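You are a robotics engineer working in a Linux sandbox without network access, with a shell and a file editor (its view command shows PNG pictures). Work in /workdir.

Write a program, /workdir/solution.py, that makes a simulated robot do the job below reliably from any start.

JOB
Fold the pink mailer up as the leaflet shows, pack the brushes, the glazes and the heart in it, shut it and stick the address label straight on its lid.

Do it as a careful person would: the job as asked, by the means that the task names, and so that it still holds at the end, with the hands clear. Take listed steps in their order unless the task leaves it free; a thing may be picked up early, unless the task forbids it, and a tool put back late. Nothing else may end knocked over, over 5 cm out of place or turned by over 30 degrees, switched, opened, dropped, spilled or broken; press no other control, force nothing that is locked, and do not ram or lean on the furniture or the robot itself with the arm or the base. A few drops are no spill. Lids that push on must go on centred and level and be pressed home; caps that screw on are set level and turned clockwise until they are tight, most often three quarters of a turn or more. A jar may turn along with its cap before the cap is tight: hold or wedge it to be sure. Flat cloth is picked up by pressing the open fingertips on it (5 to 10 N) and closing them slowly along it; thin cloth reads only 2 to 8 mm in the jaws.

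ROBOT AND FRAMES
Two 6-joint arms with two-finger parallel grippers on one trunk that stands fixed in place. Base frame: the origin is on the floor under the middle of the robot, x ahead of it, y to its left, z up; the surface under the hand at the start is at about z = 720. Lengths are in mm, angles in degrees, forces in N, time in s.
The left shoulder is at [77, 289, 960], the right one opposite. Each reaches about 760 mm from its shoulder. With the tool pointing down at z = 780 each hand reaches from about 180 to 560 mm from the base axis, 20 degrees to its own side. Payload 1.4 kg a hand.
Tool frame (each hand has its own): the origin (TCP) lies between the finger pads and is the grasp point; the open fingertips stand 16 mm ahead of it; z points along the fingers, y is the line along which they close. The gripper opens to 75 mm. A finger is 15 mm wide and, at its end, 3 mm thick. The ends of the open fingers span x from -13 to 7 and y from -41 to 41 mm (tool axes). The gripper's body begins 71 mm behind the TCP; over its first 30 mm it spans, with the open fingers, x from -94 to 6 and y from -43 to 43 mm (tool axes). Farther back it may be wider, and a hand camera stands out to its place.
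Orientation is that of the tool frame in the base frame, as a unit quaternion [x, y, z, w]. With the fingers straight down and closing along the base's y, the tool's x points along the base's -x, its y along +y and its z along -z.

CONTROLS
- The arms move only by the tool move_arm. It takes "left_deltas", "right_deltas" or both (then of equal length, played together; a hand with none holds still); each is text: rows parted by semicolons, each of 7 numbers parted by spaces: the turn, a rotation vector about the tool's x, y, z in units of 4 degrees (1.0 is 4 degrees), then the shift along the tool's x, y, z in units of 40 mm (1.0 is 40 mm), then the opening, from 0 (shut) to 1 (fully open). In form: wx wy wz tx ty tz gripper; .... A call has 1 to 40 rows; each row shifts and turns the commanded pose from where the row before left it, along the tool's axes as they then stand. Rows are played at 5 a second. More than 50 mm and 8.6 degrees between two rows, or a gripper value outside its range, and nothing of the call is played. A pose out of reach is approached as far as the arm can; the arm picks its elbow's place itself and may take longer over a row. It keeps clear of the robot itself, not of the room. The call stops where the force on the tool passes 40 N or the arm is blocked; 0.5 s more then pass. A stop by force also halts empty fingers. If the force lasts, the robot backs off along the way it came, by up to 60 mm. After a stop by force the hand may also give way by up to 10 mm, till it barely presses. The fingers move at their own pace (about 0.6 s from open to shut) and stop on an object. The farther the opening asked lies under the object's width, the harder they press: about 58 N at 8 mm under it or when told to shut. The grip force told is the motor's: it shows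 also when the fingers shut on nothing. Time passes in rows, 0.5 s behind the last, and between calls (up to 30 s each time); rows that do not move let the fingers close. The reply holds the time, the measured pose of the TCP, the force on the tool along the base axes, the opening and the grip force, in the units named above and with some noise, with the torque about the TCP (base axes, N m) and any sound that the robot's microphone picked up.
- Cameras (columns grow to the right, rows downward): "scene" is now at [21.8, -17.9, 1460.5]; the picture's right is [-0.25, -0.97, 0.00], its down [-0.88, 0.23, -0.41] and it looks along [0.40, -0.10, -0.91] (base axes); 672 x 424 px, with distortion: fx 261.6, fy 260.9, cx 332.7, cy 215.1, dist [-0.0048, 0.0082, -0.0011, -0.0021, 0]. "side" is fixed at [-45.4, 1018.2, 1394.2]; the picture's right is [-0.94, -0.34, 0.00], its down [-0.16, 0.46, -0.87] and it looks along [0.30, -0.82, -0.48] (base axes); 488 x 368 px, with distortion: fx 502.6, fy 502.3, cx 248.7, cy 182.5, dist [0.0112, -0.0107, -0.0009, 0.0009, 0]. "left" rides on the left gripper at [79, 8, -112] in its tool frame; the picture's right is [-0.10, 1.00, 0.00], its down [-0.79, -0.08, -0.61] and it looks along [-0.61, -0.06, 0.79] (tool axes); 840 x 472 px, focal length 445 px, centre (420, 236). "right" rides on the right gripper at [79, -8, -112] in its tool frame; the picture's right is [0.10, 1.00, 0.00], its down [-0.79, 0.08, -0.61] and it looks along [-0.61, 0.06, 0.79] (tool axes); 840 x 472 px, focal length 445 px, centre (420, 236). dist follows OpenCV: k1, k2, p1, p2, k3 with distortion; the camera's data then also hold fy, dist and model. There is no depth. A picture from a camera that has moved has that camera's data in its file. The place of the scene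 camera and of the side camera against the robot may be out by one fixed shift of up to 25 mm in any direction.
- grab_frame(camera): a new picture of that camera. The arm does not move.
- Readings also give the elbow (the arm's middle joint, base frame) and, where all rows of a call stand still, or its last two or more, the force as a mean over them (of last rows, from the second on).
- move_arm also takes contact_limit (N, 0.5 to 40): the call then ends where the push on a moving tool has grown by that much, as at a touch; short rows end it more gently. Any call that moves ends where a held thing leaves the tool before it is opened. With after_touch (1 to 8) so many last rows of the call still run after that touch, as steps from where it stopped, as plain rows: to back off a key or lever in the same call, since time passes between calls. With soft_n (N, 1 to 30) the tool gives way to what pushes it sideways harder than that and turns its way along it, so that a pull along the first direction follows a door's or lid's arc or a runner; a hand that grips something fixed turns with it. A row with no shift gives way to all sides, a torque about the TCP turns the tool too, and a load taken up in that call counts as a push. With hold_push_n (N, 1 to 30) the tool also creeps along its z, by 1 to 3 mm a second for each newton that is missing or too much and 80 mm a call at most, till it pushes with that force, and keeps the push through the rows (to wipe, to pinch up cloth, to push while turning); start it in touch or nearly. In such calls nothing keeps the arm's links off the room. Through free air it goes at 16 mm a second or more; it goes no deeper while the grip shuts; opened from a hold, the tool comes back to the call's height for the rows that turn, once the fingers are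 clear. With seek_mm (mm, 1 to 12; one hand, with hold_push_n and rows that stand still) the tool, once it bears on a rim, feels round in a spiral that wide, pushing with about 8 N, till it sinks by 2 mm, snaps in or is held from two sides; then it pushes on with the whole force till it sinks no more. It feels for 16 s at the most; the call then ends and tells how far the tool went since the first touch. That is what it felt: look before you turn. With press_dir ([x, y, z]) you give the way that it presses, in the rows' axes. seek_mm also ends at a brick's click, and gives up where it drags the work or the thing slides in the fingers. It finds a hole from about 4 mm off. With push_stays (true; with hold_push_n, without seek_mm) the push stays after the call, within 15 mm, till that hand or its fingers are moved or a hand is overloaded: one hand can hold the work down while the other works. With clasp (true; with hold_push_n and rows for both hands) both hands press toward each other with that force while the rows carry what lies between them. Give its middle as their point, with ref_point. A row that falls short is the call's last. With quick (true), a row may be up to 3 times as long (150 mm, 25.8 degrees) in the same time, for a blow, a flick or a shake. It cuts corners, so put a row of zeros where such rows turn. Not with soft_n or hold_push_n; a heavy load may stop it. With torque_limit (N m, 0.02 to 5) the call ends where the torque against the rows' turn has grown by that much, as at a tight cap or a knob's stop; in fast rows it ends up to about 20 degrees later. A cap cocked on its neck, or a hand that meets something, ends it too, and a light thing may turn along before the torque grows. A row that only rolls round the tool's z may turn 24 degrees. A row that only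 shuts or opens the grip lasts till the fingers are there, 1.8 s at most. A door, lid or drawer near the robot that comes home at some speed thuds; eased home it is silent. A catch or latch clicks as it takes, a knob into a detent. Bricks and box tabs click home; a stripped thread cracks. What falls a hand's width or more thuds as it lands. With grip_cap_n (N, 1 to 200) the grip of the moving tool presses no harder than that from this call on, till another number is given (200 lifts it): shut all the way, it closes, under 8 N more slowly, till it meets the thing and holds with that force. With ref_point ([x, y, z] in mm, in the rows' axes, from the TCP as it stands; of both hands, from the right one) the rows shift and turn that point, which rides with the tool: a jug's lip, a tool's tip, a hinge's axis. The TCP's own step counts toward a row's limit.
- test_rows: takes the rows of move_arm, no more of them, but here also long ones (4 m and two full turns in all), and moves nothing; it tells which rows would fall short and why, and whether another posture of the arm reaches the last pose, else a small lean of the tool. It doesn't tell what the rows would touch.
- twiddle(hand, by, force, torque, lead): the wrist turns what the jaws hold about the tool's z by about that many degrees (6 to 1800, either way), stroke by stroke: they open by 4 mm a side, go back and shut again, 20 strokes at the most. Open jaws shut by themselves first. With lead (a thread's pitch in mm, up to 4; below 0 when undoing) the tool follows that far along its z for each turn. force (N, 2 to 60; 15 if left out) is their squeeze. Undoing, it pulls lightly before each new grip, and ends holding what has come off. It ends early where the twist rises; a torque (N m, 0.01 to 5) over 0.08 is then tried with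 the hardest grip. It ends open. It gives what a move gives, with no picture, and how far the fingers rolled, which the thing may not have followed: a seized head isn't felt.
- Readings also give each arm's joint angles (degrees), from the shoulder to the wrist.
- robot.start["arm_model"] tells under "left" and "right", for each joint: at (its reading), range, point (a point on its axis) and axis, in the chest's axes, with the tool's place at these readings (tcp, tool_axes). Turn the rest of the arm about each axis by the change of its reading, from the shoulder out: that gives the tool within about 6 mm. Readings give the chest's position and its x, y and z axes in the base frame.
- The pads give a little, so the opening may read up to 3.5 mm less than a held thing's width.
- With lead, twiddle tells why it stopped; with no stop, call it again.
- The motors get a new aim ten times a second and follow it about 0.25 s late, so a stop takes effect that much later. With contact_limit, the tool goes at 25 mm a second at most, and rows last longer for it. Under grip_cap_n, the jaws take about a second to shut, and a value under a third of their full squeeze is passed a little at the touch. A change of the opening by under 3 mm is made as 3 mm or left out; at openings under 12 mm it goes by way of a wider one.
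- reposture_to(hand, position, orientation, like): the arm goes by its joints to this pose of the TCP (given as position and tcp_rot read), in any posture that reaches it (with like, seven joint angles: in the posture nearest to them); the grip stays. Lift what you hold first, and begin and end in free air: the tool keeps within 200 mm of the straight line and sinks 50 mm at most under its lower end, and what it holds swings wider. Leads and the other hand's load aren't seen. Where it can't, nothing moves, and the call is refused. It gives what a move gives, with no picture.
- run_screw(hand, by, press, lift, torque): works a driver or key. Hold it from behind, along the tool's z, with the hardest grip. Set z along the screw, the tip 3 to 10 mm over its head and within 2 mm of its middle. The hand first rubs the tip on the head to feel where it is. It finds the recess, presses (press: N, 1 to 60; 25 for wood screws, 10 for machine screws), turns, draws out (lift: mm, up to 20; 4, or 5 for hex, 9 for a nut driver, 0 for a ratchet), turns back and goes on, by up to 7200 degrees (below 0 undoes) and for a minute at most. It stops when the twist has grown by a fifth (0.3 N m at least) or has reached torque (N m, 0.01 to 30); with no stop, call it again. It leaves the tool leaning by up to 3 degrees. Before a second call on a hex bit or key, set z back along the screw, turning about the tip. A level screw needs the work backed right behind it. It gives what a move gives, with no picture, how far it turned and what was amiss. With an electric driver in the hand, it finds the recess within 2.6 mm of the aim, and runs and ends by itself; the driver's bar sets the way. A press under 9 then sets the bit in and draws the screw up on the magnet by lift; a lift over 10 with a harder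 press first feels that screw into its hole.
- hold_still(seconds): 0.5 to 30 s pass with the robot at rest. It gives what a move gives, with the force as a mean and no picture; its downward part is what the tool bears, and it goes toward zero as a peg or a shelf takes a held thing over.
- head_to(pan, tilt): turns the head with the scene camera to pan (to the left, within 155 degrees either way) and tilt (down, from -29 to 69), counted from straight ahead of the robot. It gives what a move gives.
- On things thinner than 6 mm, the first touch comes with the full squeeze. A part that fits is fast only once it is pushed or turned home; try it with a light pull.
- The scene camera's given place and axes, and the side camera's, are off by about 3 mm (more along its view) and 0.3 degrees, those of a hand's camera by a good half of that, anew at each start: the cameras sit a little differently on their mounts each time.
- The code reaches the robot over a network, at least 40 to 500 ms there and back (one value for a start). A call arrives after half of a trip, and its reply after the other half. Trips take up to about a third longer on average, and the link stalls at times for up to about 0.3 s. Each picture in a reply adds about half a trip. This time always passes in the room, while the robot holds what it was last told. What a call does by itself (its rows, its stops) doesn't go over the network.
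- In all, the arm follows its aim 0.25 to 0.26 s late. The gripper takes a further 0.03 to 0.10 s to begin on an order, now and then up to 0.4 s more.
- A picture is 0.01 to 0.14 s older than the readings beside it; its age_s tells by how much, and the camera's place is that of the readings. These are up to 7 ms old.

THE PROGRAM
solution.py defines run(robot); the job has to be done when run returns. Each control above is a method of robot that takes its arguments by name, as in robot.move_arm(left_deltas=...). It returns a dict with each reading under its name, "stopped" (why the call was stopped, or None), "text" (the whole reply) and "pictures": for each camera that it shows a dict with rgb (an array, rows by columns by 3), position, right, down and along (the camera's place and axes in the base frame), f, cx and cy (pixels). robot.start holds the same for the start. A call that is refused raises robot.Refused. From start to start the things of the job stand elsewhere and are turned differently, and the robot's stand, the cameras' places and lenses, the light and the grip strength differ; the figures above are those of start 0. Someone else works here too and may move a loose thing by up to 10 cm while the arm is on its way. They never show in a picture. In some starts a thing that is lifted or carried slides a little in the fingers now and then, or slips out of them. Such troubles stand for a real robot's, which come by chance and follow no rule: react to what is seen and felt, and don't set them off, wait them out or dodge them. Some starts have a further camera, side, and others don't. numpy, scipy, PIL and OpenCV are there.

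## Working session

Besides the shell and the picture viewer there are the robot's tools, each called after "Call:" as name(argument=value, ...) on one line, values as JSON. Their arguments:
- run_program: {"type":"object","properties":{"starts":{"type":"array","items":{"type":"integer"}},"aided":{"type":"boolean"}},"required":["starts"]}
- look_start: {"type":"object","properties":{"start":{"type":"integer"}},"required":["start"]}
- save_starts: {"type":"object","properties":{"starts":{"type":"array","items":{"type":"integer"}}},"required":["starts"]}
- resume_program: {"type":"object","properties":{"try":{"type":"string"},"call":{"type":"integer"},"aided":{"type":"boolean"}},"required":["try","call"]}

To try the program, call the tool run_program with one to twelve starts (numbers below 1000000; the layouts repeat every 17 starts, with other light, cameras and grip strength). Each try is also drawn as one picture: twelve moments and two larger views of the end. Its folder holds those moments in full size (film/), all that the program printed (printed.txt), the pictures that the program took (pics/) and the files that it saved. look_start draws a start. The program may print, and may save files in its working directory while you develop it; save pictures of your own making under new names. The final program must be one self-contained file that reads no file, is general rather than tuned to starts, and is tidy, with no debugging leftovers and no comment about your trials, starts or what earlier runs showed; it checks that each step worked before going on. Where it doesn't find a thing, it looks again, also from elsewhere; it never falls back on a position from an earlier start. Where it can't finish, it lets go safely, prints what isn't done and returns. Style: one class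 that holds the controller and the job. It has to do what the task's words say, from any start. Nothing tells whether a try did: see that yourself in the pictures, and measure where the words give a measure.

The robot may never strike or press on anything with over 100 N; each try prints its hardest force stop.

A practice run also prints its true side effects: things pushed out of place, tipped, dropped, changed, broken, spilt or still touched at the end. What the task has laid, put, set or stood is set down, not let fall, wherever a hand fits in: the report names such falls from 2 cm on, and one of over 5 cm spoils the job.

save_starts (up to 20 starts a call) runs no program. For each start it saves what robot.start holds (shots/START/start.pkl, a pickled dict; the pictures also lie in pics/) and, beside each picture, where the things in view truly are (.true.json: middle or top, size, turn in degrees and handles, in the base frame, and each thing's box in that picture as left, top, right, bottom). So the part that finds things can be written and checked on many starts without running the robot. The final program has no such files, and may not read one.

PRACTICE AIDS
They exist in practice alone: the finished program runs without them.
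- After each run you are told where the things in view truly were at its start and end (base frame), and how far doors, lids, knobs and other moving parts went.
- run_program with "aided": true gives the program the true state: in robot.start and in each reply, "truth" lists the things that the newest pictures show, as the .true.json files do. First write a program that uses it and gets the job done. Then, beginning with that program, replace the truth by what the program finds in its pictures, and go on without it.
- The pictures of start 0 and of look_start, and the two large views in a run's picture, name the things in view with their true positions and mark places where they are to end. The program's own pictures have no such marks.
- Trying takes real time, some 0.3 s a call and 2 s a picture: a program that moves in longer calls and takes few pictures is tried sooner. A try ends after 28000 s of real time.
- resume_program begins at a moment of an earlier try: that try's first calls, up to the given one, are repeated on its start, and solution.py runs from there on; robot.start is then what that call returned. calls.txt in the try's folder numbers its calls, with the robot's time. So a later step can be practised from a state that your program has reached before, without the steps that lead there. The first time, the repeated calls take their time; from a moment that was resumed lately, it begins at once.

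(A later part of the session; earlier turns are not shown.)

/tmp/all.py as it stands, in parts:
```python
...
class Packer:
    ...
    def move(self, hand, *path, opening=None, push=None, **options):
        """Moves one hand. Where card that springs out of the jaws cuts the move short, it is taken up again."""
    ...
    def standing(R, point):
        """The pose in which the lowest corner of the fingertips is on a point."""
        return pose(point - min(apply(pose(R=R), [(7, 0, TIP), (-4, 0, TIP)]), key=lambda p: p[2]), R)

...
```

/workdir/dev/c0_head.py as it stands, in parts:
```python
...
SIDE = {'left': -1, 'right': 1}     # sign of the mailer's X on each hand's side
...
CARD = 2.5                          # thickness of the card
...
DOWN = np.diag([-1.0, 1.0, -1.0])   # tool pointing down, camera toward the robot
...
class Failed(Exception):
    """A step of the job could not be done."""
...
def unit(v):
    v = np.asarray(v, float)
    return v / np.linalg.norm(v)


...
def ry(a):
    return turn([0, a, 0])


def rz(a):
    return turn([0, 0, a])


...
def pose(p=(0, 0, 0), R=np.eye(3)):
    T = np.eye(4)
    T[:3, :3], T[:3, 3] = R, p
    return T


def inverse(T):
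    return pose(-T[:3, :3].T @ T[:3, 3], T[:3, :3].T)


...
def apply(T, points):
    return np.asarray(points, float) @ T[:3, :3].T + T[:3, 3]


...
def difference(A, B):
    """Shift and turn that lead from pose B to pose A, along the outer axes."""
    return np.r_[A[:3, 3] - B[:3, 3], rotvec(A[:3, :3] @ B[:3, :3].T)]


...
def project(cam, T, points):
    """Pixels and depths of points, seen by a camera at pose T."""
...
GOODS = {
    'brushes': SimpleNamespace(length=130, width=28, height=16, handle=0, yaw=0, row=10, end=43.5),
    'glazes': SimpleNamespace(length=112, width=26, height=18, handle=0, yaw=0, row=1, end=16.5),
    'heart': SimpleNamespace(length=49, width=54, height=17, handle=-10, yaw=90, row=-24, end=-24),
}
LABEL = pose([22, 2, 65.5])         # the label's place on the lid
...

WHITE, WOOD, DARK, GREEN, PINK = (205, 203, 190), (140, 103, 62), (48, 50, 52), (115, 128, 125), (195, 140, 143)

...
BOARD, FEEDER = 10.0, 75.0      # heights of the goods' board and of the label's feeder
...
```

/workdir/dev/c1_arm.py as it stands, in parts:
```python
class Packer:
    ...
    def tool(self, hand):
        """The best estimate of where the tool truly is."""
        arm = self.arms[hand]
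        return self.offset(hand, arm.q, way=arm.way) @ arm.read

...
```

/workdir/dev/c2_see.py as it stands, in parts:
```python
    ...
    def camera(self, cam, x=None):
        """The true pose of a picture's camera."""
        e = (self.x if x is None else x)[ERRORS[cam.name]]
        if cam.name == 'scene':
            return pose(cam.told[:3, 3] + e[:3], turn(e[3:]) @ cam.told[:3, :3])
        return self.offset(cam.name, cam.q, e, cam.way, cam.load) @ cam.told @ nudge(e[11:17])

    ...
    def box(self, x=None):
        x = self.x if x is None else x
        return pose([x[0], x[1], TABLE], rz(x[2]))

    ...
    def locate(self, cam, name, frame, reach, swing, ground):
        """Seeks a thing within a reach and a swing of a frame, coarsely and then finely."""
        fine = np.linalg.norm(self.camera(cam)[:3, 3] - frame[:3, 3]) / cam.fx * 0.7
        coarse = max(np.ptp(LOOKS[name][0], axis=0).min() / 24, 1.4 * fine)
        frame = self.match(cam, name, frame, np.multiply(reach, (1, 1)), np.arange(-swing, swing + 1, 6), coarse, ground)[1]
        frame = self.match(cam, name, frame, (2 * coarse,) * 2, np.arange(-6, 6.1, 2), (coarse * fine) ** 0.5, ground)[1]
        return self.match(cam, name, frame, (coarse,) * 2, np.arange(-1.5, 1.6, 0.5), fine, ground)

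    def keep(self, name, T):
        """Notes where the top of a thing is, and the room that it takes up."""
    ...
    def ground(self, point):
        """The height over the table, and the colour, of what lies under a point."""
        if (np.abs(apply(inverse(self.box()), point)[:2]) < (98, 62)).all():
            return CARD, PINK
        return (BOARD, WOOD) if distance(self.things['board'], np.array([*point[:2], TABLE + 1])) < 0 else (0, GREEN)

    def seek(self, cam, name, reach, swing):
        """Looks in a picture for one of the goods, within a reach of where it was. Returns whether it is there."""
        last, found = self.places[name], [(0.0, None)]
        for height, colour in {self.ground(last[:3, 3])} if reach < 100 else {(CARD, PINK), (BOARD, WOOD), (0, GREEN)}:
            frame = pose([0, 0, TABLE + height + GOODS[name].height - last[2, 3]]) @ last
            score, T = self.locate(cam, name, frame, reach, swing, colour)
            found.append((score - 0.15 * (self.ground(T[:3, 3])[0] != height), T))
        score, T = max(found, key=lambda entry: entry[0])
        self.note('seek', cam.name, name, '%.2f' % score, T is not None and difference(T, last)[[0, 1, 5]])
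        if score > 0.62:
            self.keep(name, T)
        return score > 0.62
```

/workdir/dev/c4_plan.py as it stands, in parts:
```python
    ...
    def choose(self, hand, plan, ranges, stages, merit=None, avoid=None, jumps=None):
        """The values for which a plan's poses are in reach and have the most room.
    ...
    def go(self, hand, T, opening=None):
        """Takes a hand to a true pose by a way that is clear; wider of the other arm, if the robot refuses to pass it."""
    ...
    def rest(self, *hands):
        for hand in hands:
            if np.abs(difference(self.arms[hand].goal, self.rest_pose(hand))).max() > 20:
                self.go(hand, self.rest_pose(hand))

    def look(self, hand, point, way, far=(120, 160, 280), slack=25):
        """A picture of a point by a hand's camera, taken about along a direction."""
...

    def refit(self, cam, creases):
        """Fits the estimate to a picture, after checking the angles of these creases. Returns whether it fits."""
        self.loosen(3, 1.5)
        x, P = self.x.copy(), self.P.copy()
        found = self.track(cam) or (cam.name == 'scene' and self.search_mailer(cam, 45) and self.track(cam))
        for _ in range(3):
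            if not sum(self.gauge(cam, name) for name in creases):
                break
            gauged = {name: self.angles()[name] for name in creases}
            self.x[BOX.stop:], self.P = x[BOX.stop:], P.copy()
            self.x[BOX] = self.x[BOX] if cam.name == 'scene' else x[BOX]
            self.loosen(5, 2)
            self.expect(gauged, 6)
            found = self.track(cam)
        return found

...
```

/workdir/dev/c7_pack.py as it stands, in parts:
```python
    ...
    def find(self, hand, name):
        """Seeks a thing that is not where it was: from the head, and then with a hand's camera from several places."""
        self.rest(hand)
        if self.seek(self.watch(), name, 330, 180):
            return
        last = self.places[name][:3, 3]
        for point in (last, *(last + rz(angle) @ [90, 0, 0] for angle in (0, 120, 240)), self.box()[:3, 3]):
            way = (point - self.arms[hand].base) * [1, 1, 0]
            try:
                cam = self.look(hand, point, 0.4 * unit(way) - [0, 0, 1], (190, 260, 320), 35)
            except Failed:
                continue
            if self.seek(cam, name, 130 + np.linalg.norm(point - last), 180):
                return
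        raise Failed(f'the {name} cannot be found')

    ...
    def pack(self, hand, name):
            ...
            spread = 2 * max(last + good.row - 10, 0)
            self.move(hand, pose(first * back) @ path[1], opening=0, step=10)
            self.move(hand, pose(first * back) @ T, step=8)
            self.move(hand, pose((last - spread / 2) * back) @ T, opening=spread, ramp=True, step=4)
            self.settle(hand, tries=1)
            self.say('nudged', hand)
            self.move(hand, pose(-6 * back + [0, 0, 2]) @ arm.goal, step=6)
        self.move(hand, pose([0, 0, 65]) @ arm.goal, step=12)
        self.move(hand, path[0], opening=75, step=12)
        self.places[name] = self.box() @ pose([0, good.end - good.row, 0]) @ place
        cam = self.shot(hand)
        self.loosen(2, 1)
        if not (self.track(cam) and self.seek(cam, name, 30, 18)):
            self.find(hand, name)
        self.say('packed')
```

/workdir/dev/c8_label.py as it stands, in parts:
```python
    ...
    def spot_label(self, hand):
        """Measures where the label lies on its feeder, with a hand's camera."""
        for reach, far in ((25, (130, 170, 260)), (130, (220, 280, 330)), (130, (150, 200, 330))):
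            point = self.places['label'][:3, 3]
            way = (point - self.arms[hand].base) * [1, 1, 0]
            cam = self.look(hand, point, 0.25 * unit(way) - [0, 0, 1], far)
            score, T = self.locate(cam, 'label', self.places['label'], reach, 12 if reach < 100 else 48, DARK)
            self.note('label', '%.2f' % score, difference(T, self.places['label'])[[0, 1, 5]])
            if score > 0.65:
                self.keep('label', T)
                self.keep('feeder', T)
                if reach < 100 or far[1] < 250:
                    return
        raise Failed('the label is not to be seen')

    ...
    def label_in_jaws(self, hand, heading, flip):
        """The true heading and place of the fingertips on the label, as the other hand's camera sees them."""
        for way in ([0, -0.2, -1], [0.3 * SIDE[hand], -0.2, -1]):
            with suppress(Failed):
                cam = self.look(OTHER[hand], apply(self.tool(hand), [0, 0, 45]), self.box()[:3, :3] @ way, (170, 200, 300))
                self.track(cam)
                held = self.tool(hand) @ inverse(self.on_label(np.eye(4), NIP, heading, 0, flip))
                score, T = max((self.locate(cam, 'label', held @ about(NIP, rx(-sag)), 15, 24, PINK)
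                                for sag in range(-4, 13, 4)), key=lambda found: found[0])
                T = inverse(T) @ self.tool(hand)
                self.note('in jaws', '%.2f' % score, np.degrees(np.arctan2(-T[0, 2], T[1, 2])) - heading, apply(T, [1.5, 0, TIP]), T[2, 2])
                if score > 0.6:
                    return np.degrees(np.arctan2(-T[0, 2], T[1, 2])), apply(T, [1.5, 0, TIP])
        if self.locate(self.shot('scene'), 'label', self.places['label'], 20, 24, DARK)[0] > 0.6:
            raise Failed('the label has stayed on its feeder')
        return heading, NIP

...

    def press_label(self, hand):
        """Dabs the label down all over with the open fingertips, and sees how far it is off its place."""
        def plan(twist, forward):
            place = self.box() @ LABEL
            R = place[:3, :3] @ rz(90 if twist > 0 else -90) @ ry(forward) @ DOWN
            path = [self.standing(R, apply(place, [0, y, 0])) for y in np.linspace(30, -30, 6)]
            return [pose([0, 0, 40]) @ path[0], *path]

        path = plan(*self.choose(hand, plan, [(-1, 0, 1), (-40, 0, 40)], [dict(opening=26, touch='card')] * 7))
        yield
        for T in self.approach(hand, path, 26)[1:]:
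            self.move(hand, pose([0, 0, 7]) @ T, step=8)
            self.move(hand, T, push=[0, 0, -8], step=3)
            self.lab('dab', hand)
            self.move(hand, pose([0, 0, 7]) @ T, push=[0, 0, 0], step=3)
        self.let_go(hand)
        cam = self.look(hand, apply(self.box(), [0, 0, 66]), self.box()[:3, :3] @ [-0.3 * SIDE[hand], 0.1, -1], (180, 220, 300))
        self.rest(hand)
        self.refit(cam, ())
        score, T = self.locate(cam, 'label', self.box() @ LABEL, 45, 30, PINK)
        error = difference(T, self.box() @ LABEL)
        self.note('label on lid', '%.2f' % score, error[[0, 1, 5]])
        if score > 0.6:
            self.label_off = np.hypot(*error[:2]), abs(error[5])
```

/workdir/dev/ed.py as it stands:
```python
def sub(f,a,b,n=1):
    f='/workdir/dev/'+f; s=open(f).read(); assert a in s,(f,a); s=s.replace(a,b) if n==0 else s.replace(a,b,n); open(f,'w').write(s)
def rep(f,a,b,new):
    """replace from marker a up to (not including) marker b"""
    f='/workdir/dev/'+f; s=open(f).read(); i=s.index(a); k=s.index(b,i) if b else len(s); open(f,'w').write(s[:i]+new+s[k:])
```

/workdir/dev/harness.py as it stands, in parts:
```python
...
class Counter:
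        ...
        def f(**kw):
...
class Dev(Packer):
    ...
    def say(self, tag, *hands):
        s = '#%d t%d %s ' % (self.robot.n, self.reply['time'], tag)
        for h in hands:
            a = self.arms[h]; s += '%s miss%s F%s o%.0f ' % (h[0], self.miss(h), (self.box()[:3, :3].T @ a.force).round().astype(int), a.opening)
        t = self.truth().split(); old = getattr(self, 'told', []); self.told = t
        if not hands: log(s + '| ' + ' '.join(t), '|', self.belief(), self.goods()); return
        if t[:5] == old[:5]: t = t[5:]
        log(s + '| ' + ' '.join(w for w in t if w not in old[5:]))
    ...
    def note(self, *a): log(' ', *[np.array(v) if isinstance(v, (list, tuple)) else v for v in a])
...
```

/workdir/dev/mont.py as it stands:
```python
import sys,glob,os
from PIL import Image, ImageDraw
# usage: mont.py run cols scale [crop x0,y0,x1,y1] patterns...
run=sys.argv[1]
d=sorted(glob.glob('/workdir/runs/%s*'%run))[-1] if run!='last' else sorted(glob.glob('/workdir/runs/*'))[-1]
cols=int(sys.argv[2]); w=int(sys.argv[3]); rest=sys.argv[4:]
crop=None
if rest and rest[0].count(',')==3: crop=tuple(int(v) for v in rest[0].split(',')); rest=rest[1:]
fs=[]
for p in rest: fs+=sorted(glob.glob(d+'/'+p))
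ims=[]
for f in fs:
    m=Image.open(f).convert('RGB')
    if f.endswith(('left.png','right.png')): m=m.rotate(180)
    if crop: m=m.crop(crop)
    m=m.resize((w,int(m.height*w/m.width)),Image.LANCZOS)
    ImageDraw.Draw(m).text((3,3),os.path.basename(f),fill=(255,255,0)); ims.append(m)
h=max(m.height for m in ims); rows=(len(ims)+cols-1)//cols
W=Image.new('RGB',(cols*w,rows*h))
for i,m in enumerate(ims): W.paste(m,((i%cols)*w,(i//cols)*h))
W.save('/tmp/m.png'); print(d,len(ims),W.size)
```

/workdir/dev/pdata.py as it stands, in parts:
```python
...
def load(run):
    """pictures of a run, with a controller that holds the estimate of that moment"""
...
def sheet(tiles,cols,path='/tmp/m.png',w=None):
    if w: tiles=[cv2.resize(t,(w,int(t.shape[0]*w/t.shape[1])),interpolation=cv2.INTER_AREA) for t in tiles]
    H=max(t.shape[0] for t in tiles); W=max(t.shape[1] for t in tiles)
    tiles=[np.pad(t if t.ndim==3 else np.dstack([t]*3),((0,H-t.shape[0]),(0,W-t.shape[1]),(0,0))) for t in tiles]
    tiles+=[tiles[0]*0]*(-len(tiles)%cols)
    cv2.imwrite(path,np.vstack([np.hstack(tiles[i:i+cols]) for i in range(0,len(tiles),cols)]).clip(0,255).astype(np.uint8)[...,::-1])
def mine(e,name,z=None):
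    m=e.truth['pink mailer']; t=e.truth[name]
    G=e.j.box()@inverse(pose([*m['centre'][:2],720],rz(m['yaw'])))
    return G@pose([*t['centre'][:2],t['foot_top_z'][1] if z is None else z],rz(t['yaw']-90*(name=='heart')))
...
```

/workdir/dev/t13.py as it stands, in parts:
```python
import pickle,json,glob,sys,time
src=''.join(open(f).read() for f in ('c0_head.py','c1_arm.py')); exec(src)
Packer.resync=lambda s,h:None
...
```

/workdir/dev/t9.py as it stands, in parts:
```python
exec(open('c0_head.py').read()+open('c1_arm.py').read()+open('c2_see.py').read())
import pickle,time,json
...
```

View /tmp/m.png

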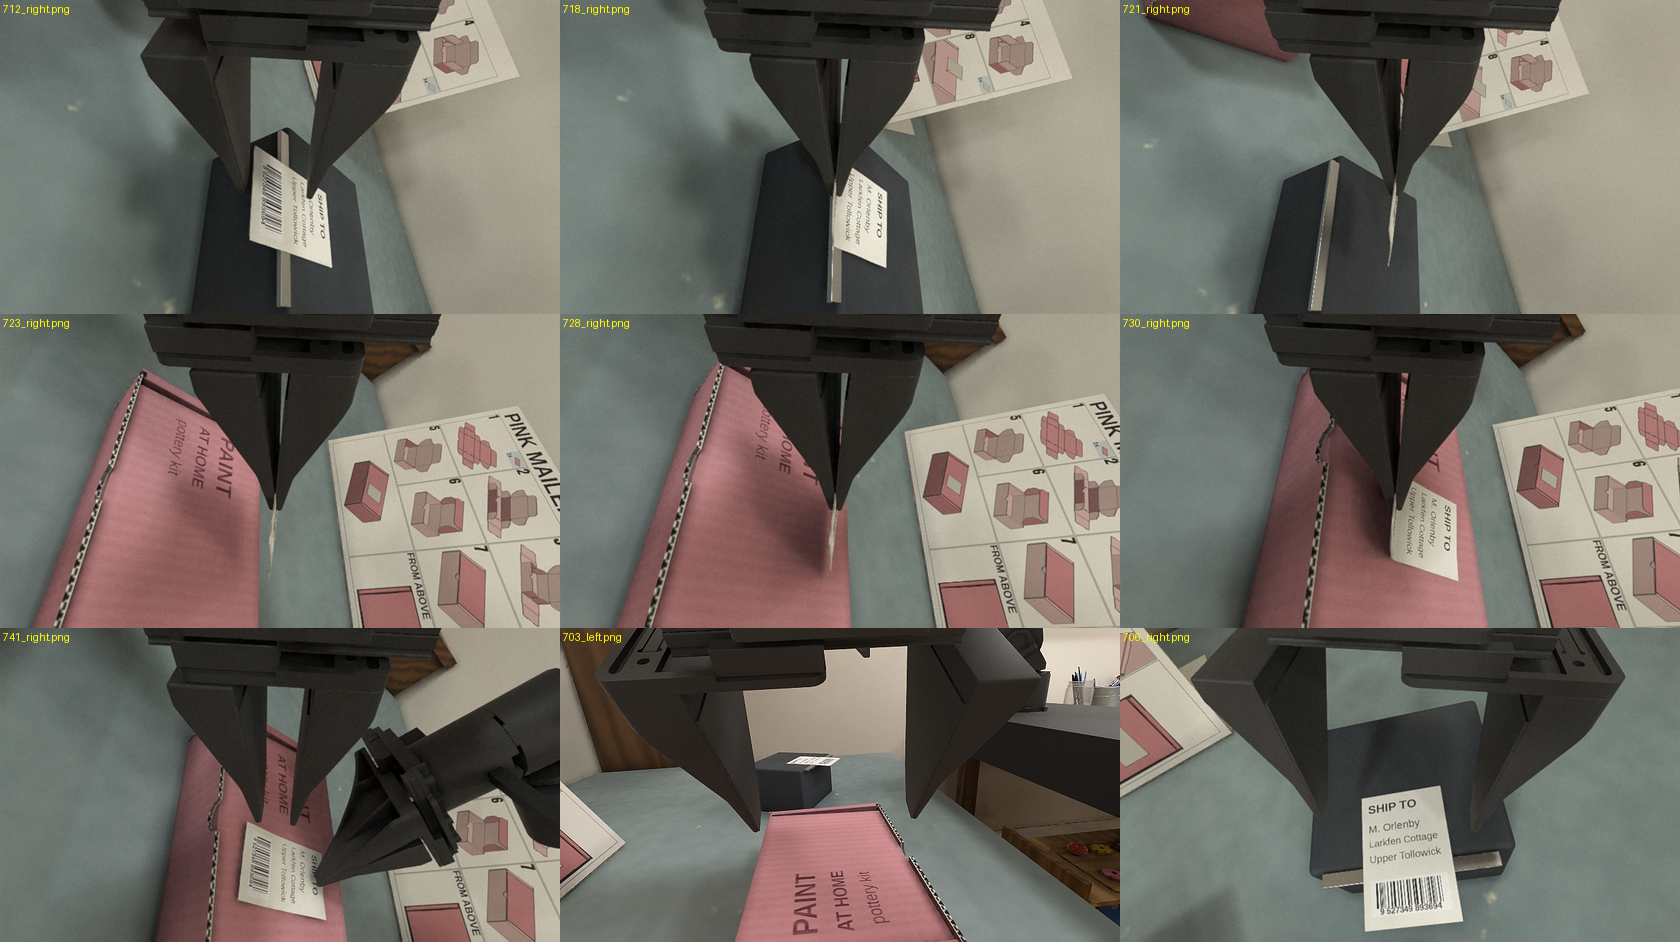

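```bash
cd /workdir && python3 dev/mont.py 070_start25 2 640 '727_left.png' '781_left.png' '775_left.png' '755_left.png' 2>&1 | tail -1
```

```text
ValueError: max() iterable argument is empty
```

View /tmp/m.png

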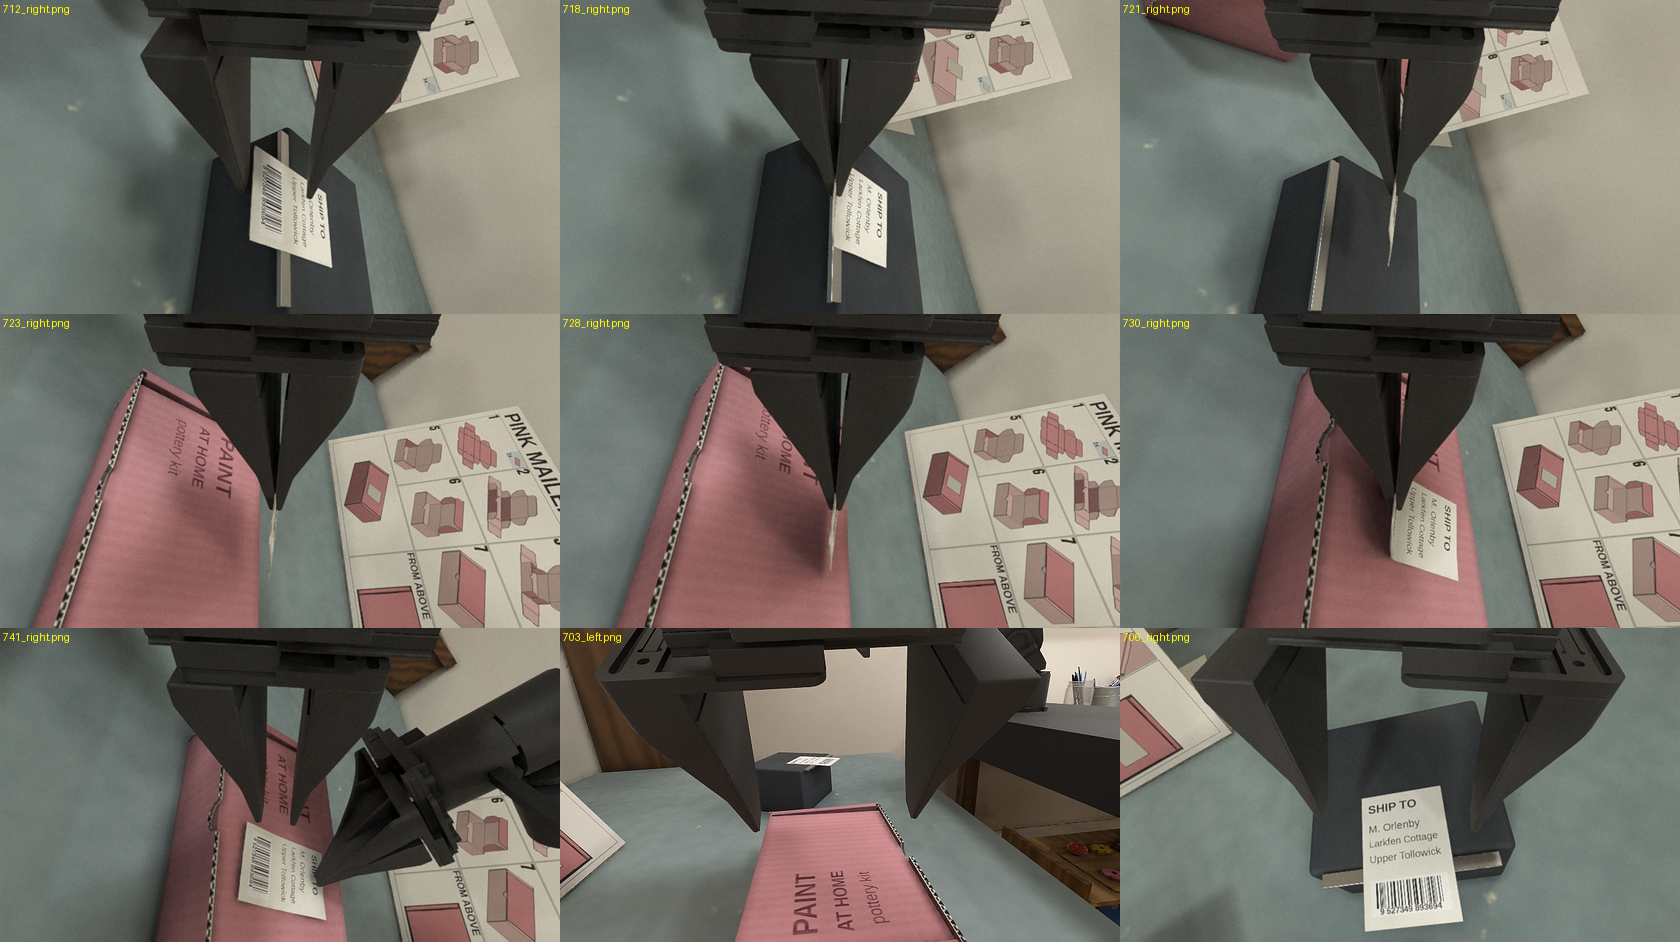

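```bash
cd /workdir && cat dev/mont.py; rm /tmp/m.png; python3 dev/mont.py last 2 600 '727_left.png' '781_left.png' '775_left.png' '755_left.png'; ls -la /tmp/m.png
```

```text
import sys,glob,os
from PIL import Image, ImageDraw
# usage: mont.py run cols scale [crop x0,y0,x1,y1] patterns...
run=sys.argv[1]
d=sorted(glob.glob('/workdir/runs/%s*'%run))[-1] if run!='last' else sorted(glob.glob('/workdir/runs/*'))[-1]
cols=int(sys.argv[2]); w=int(sys.argv[3]); rest=sys.argv[4:]
crop=None
if rest and rest[0].count(',')==3: crop=tuple(int(v) for v in rest[0].split(',')); rest=rest[1:]
fs=[]
for p in rest: fs+=sorted(glob.glob(d+'/'+p))
ims=[]
for f in fs:
    m=Image.open(f).convert('RGB')
    if f.endswith(('left.png','right.png')): m=m.rotate(180)
    if crop: m=m.crop(crop)
    m=m.resize((w,int(m.height*w/m.width)),Image.LANCZOS)
    ImageDraw.Draw(m).text((3,3),os.path.basename(f),fill=(255,255,0)); ims.append(m)
h=max(m.height for m in ims); rows=(len(ims)+cols-1)//cols
W=Image.new('RGB',(cols*w,rows*h))
for i,m in enumerate(ims): W.paste(m,((i%cols)*w,(i//cols)*h))
W.save('/tmp/m.png'); print(d,len(ims),W.size)Traceback (most recent call last):
  File "/workdir/dev/mont.py", line 18, in <module>
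    h=max(m.height for m in ims); rows=(len(ims)+cols-1)//cols
ValueError: max() iterable argument is empty
ls: cannot access '/tmp/m.png': No such file or directory
```

```bash
cd /workdir && sed -i "s#for p in rest: fs+=sorted(glob.glob(d+'/'+p))#for p in rest: fs+=sorted(glob.glob(d+'/'+p)) or sorted(glob.glob(d+'/pics/'+p))#" dev/mont.py; python3 dev/mont.py last 2 600 '727_left.png' '781_left.png' '775_left.png' '755_left.png'
```

```text
/workdir/runs/070_start25 4 (1200, 674)
```

View /tmp/m.png

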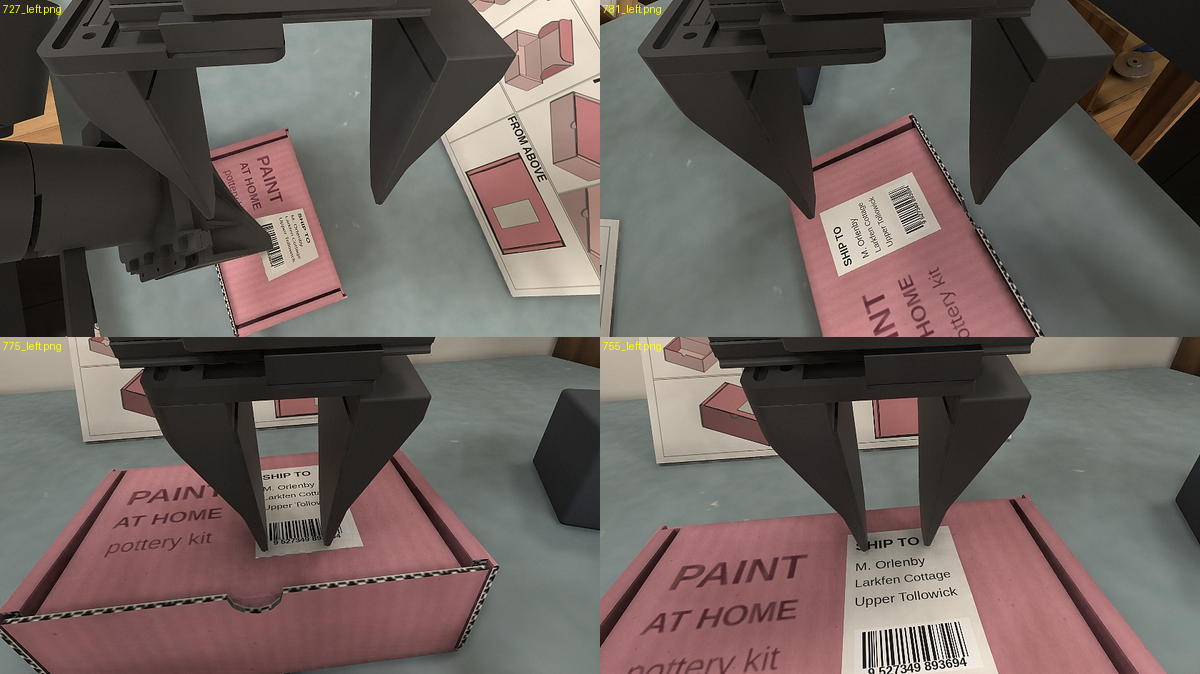

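```bash
cd /workdir/dev && cat > /tmp/e.py <<'E'
from ed import *
s=open('c8_label.py').read()
s=s[:s.index("    def press_label(")]+'''    def label_on_lid(self, hand):
        """The label's pose in the mailer's frame, as a hand's camera sees it from above."""
        cam = self.look(hand, apply(self.box(), [0, 0, 66]), self.box()[:3, :3] @ [-0.3 * SIDE[hand], 0.1, -1], (180, 220, 300))
        self.refit(cam, ())
        score, T = self.locate(cam, 'label', self.box() @ LABEL, 45, 30, PINK)
        self.note('label on lid', '%.2f' % score, difference(T, self.box() @ LABEL)[[0, 1, 5]])
        if score < 0.5:
            raise Failed('the label is not to be seen on the lid')
        return inverse(self.box()) @ T

    def press_label(self, hand):
        """Dabs the label down all over with the open fingertips, and sees how far it is off its place."""
        def dabs(place):
            def plan(twist, forward):
                R = place[:3, :3] @ rz(90 if twist > 0 else -90) @ ry(forward) @ DOWN
                return [self.standing(R, apply(place, [0, y, 0])) for y in np.linspace(31, -31, 6)]

            return plan(*self.choose(hand, plan, [(-1, 0, 1), (-40, 0, 40)], [dict(opening=26, touch='card')] * 6))

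        dabs(self.box() @ LABEL)
        yield
        place = self.label_on_lid(hand)
        path = dabs(self.box() @ place)
        self.go(hand, pose([0, 0, 30]) @ path[0], 26)
        for T in path:
            self.move(hand, pose([0, 0, 7]) @ T, step=8)
            self.move(hand, T, push=[0, 0, -8], step=3)
            self.move(hand, pose([0, 0, 7]) @ T, push=[0, 0, 0], step=3)
        self.move(hand, pose([0, 0, 40]) @ path[-1], step=10)
        error = difference(self.label_on_lid(hand), LABEL)
        self.rest(hand)
        self.label_off = np.hypot(*error[:2]), abs(error[5])
'''
open('c8_label.py','w').write(s)
sub('c8_label.py',"                if score > 0.6:\n                    return np.deg","                if score > 0.55:\n                    return np.deg")
E
PYTHONPATH=. python3 /tmp/e.py; grep -n -E "seek|packed|carried|gripped|nudged" ../runs/068_start25/log.txt | cut -c1-130 | head -40
```

```text
169:  seek left brushes 0.68 [2.4 2.5 0.5]
170:#521 t1221 gripped l miss[-1.6  2.2 -0.1] F[0 0 1] o28 | 
172:#525 t1233 carried l miss[ 0.5 -0.2 -2. ] F[2 1 0] o28 | 
174:#536 t1248 nudged l miss[0.6 0.5 0.3] F[-2 -2  1] o31 | box[409, -32, 721] y-92 t0 rfe89
176:  seek left brushes 0.15 [ 25.4 -37.3  -6. ]
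179:  seek scene brushes 0.61 [   1.9  -29.5 -178. ]
180:  seek left brushes 0.55 [  2.2  27.9 179.5]
181:  seek left brushes 0.26 [ -1.1   0.4 179. ]
182:  seek left brushes 0.67 [  1.9  -0.5 179. ]
183:#548 t1287 packed | box[409, -32, 721] y-92 t0 F89 B89 L-31 T81 lfe89 lbe89 rfe89 rbe90 lo89 lt88 li90 ro89 rt88 ri90 lw86 rw8
187:  seek left glazes 0.81 [ 2.8  2.2 -1. ]
188:#556 t1308 gripped l miss[-0.4 -0.5 -1.4] F[ 1 -2  0] o26 | 
190:#559 t1318 carried l miss[ 0.5 -0.1 -2.4] F[1 2 0] o26 | 
192:#568 t1331 nudged l miss[2.  1.8 2.5] F[1 0 0] o0 | box[410, -32, 721] y-92 t0
194:  seek left glazes 0.42 [0.  0.7 0.5]
197:  seek scene glazes 0.56 [ 2.6 -0.1  0. ]
198:  seek left glazes 0.64 [1.8 0.4 0. ]
199:#576 t1356 packed | box[410, -32, 721] y-92 t0 F89 B89 L-32 T80 lfe89 lbe89 rfe89 rbe90 lo89 lt88 li90 ro89 rt88 ri90 lw86 rw8
203:  seek left heart 0.88 [1.4 2.7 1.5]
204:#584 t1375 gripped l miss[ 1.1 -0.9 -1.5] F[ 0 -1  0] o54 | 
206:#587 t1383 carried l miss[ 0.5  0.7 -0.2] F[-1  0  1] o54 | 
209:  seek left heart 0.51 [-0.3 -1.5  1. ]
212:  seek scene heart 0.63 [ 3.2 -0.1 -3.5]
213:#599 t1402 packed | box[410, -32, 721] y-92 t0 F89 B89 L-32 T80 lfe89 lbe89 rfe89 rbe90 lo89 lt88 li90 ro89 rt88 ri90 lw86 rw8
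```

```bash
cd /workdir/dev && cat > /tmp/g.py <<'E'
exec(open('/workdir/dev/pdata.py').read())
D=load('068_start25')
T=[]
for e in D:
    if 537<=e.tag<=599 and e.cam.name=='left' and np.linalg.norm(e.j.tool('left')[:2,3]-e.j.box()[:2,3])<150:
        print(e.tag,end=' ')
        im=np.ascontiguousarray(e.cam.raw[::-1,::-1]); cv2.putText(im,str(e.tag),(5,30),0,1,(255,255,0),2); T.append(im)
sheet(T[:9],3,w=480)
E
python3 /tmp/g.py
```

```text
540 544 546 548 559 572 576 587 597 
```

View /tmp/m.png

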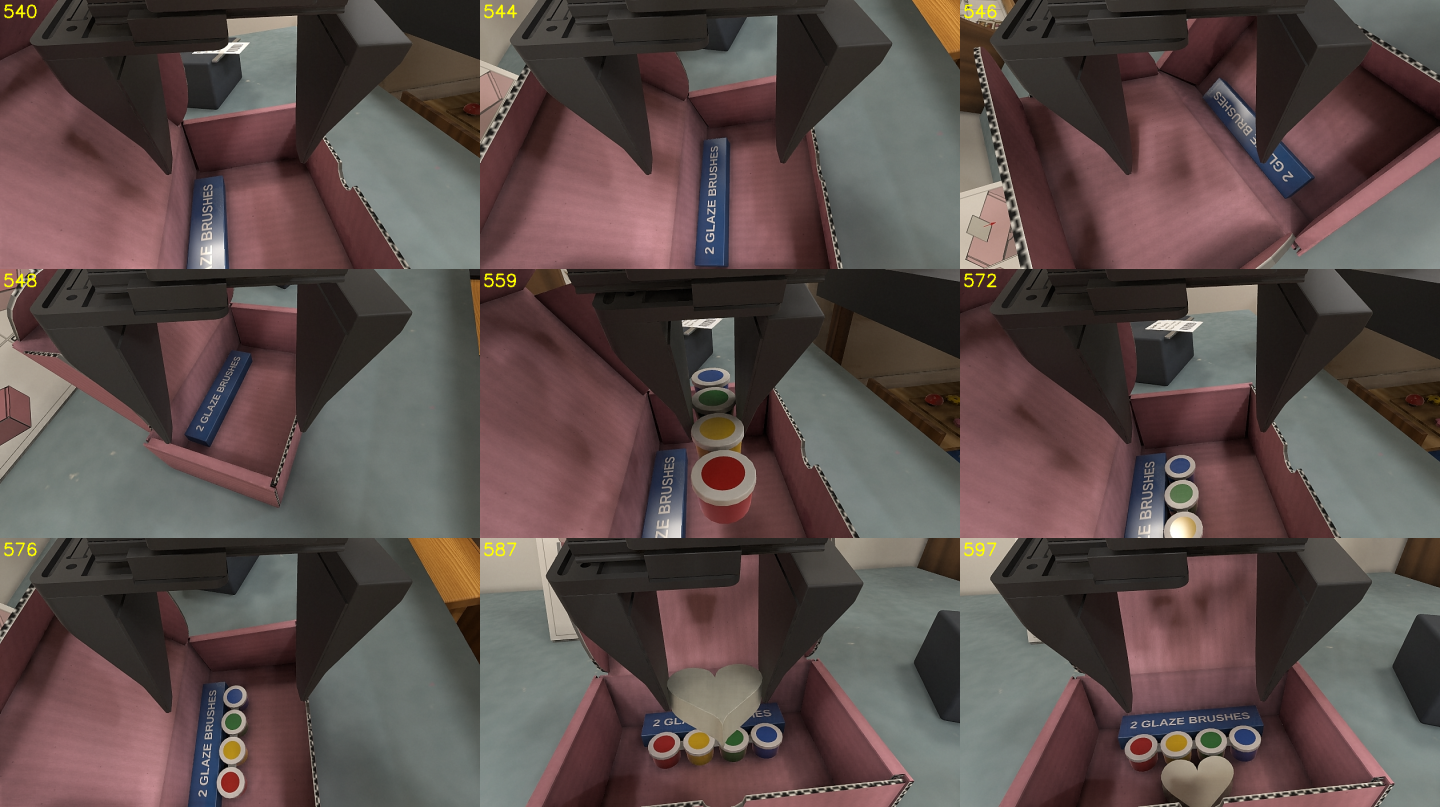

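```bash
cd /workdir/dev && cat > /tmp/g.py <<'E'
exec(open('/workdir/dev/pdata.py').read())
D=load('068_start25')
for e in D:
    if 515<=e.tag<=599:
        out=[]
        for n in GOODS:
            if n not in e.truth: continue
            T=mine(e,n); inside=np.abs(apply(inverse(e.j.box()),T[:3,3])[:2]).max()<70
            if T[2,3]>755: continue
            uv,d=project(e.cam,e.j.camera(e.cam),T[:3,3])
            if not(0<uv[0]<840 and 0<uv[1]<472) or (d>350 and e.cam.name!='scene') or not inside: continue
            s=[]
            for g in (PINK,(135,85,88),(110,65,70)):
                sc,F=e.j.locate(e.cam,n,T,20,12,g); s.append('%.2f(%.0f)'%(sc,np.linalg.norm(F[:2,3]-T[:2,3])))
            out.append(n[:3]+' '+' '.join(s))
        if out: print(e.tag,e.cam.name,' | '.join(out))
E
python3 /tmp/g.py
```

```text
540 left bru 0.28(37) 0.36(1) 0.42(1)
542 scene bru 0.59(3) 0.68(0) 0.63(0)
544 left bru 0.55(28) 0.59(1) 0.56(0)
546 left bru 0.41(36) 0.45(1) 0.43(4)
548 left bru 0.67(2) 0.71(1) 0.66(1)
559 left bru 0.36(38) 0.33(0) 0.39(0)
572 left bru 0.34(37) 0.20(2) 0.20(2) | gla 0.42(1) 0.63(1) 0.64(1)
574 scene bru 0.56(40) 0.43(29) 0.31(27) | gla 0.37(0) 0.74(0) 0.80(0)
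576 left bru 0.25(25) 0.25(28) 0.23(0) | gla 0.55(1) 0.82(1) 0.84(1)
587 left bru 0.14(25) 0.24(29) 0.28(29) | gla 0.56(1) 0.68(1) 0.67(1)
597 left bru 0.40(32) 0.41(32) 0.39(33) | gla 0.53(2) 0.79(2) 0.81(2) | hea 0.51(2) 0.53(2) 0.52(2)
599 scene bru 0.56(40) 0.43(29) 0.31(29) | gla 0.31(0) 0.69(0) 0.75(0) | hea 0.73(0) 0.77(1) 0.75(1)
```

```bash
cd /workdir/dev && cat > /tmp/e.py <<'E'
from ed import *
sub('c0_head.py',"WHITE, WOOD, DARK, GREEN, PINK = (205, 203, 190), (140, 103, 62), (48, 50, 52), (115, 128, 125), (195, 140, 143)",
"WHITE, WOOD, DARK, GREEN = (205, 203, 190), (140, 103, 62), (48, 50, 52), (115, 128, 125)\nPINK, SHADED_PINK = (185, 120, 125), (128, 80, 84)")
sub('c2_see.py',"return CARD, PINK","return CARD, SHADED_PINK")
sub('c2_see.py',"{(CARD, PINK), (BOARD","{(CARD, SHADED_PINK), (BOARD")
sub('c2_see.py',"""        if score > 0.62:
            self.keep(name, T)
        return score > 0.62""","""        if score < (0.5 if reach < 50 else 0.6):
            return False
        self.keep(name, T)
        return True""")
rep('c7_pack.py',"        self.move(hand, path[0], opening=75, step=12)","        self.say('packed')","""        self.places[name] = self.box() @ pose([0, good.end - good.row, 0]) @ place
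        cam = self.look_down(hand, self.places[name][:3, 3])
        if not (self.refit(cam, ()) and self.seek(cam, name, 30, 18)):
            self.find(hand, name)
""")
rep('c7_pack.py',"            way = (point - self.arms[hand].base)","        raise Failed(f'the {name} cannot be found')","""            with suppress(Failed):
                if self.seek(self.look_down(hand, point), name, 130 + np.linalg.norm(point - last), 180):
                    return
""")
sub('c4_plan.py',"    def refit(self, cam, creases):",'''    def look_down(self, hand, point, far=(190, 240, 320)):
        """A picture of a point from above, and a little from the side of the hand's shoulder."""
        way = unit((point - self.arms[hand].base) * [1, 1, 0])
        return self.look(hand, point, 0.3 * way - [0, 0, 1], far, 30)

    def refit(self, cam, creases):''')
sub('c8_label.py',"""            point = self.places['label'][:3, 3]
            way = (point - self.arms[hand].base) * [1, 1, 0]
            cam = self.look(hand, point, 0.25 * unit(way) - [0, 0, 1], far)
""","""            cam = self.look_down(hand, self.places['label'][:3, 3], far)
""")
E
PYTHONPATH=. python3 /tmp/e.py; cat dry.py; cat dryh.py 2>/dev/null | head -60; nproc
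```

```text
exec(open('/workdir/dev/fake.py').read())
for n in sys.argv[1:]:
    LOGFILE[0]=open(f'/tmp/dry{n}.txt','w')
    j=offline(int(n)); j.WHY=int(os.environ.get('WHY',0))
    try: j.survey(); j.fold(); j.fill(); j.shut(); j.label(); log('DONE')
    except Failed as e: log('FAILED',e,where(e))
2
```

```bash
cd /workdir/dev && cat fake.py | cut -c1-220; (WHY=1 OMP_NUM_THREADS=1 timeout 560 python3 dry.py 1 3 5 > /tmp/d1.out 2>&1 & WHY=1 OMP_NUM_THREADS=1 timeout 560 python3 dry.py 4 6 0 > /tmp/d2.out 2>&1; wait); tail -n 3 /tmp/d1.out /tmp/d2.out; for n in 0 1 3 4 5 6; do echo == $n; grep -E "TROUBLE|FAILED|DONE" /tmp/dry$n.txt | cut -c1-170 | uniq -c | head -5; done
```

```text
"""offline stand-in robot: ideal kinematics, no physics; for syntax/planner checks"""
import pickle,json,glob,sys,time,os
exec(compile(''.join(open(f).read() for f in sorted(glob.glob('/workdir/dev/c[0-9]_*.py')))+open('/workdir/dev/harness.py').read(),'/tmp/all.py','exec'))
open('/tmp/all.py','w').write(''.join(open(f).read() for f in sorted(glob.glob('/workdir/dev/c[0-9]_*.py')))+open('/workdir/dev/harness.py').read())
class Fake:
    Refused=RuntimeError
    def __init__(s,n):
        s.start=pickle.load(open(f'/workdir/shots/{n}/start.pkl','rb')); s.r=dict(s.start); s.j=Packer(s); s.rows=0; s.width={h:0 for h in HANDS}
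        s.T={h:s.j.arms[h].read for h in HANDS}; s.things={}
        for f in glob.glob(f'/workdir/shots/{n}/pics/*.true.json'):
            for t in json.load(open(f))['things']: s.things[t['name']]=t
    def move_arm(s,**k):
        n=0
        for h in HANDS:
            if h+'_deltas' in k:
                rows=k[h+'_deltas'].split(';'); n=len(rows)
                for row in rows:
                    v=np.array(row.split(),float); assert np.linalg.norm(v[:3])*4<8.6 and np.linalg.norm(v[3:6])*40<50
                    s.T[h]=s.T[h]@pose(v[3:6]*40,turn(v[:3]*4))
                q=s.j.solve(h,s.T[h])[0]
                s.r.update({h+'_joint angles':list(np.insert(q,2,0)),h+'_position':s.T[h][:3,3],h+'_tcp_rot':Rotation.from_matrix(s.T[h][:3,:3]).as_quat(),h+'_opening':max(v[6]*75,s.width[h])})
        s.r.update(stopped=None,text='',time=s.r['time']+n*0.2+0.9); return dict(s.r)
    def hold_still(s,**k): return dict(s.r)
    def head_to(s,**k): return dict(s.r)
    def grab_frame(s,**k): return {}
class Dry(Dev):
    KEEP=False
    def shot(s,n): return None
    def realign(s,h): pass
    def settle(s,*a,**k): pass
    def track(s,c,**k): return True
    def gauge(s,*a): return False
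    def heave(s,g): return True
    def overfold_front(s,h):
        g=super().overfold_front(h); next(g); yield; s.holding(h,2.5,next,g,None)
    def say(s,tag,*h):
        if tag.startswith('STEP'): log(tag,'t%d'%s.reply['time'],'cpu %d'%(time.process_time()-s.t0),s.x[:3])
    def lab(s,*a): pass
    def mark(s,n): pass
    def pry(s,g): return True
    def seat(s,h): return True
    def miss(s,h): return np.zeros(3)
    def seek(s,cam,name,*a): s.keep(name,s.places[name]); return True
    def spot_label(s,h):
        p=s.places['label'][:3,3]; s.look(h,p,0.25*unit((p-s.arms[h].base)*[1,1,0])-[0,0,1],(130,170,260))
    def locate(s,cam,name,frame,*a): return 1.0,frame
    def holding(s,h,w,f,*a):
        s.robot.r.width[h]=w
        try: return f(*a)
        finally: s.robot.r.width[h]=0
    def pinch(s,h,n,p): return s.holding(h,2.5,super().pinch,h,n,p)
    def roll(s,h):
        g=super().roll(h); next(g); yield; s.holding(h,10,next,g,None)
    def pack(s,h,n):
        g=super().pack(h,n); next(g); yield; s.holding(h,GOODS[n].width,next,g,None)
    def survey(j):
        T=j.robot.r.things; j.play({h:[j.rest_pose(h)] for h in HANDS}); t=T['pink mailer']
        j.x[:3]=*t['centre'][:2],t['yaw']
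        if j.WORLD: j.things,j.places,j.edge=j.WORLD['things'],j.WORLD['places'],j.WORLD['edge']; j.x=j.WORLD['x']
def offline(n):
    j=Dry.make(Fake(n)); j.t0=time.process_time(); f=f'/workdir/dev/worlds/{n}.pkl'
    j.WORLD=pickle.load(open(f,'rb')) if os.path.exists(f) else None
    return j
==> /tmp/d1.out <==
    if self.troubles > MOST[0]: raise KeyboardInterrupt
                                ^^^^^^^^^^^^^^^^^^^^^^^
KeyboardInterrupt

==> /tmp/d2.out <==
== 0
      1   TROUBLE bending the front ear by 80 degrees there is no place on the table that leaves room for the hands until_done:2150 perform:1178
      2   TROUBLE walls there is no place on the table that leaves room for the hands fold_walls:2176 perform:1178
== 1
      2   TROUBLE laying the label there is no place on the table that leaves room for the hands until_done:2150 perform:1178
      1 DONE
== 3
      5   TROUBLE packing the brushes there is no place on the table that leaves room for the hands until_done:2150 perform:1178
== 4
      5   TROUBLE bending the front ear by 80 degrees there is no place on the table that leaves room for the hands until_done:2150 perform:1178
      1 FAILED bending the front ear by 80 degrees did not work <module>:5 fold:2191 bend:2162 until_done:2156
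== 5
      1   TROUBLE packing the heart the left arm cannot reach [696. 298. 780.] [['holding' '46']
      1   TROUBLE packing the heart the left arm cannot reach [696. 298. 779.] [['holding' '46']
      1 DONE
== 6
      1 DONE
```

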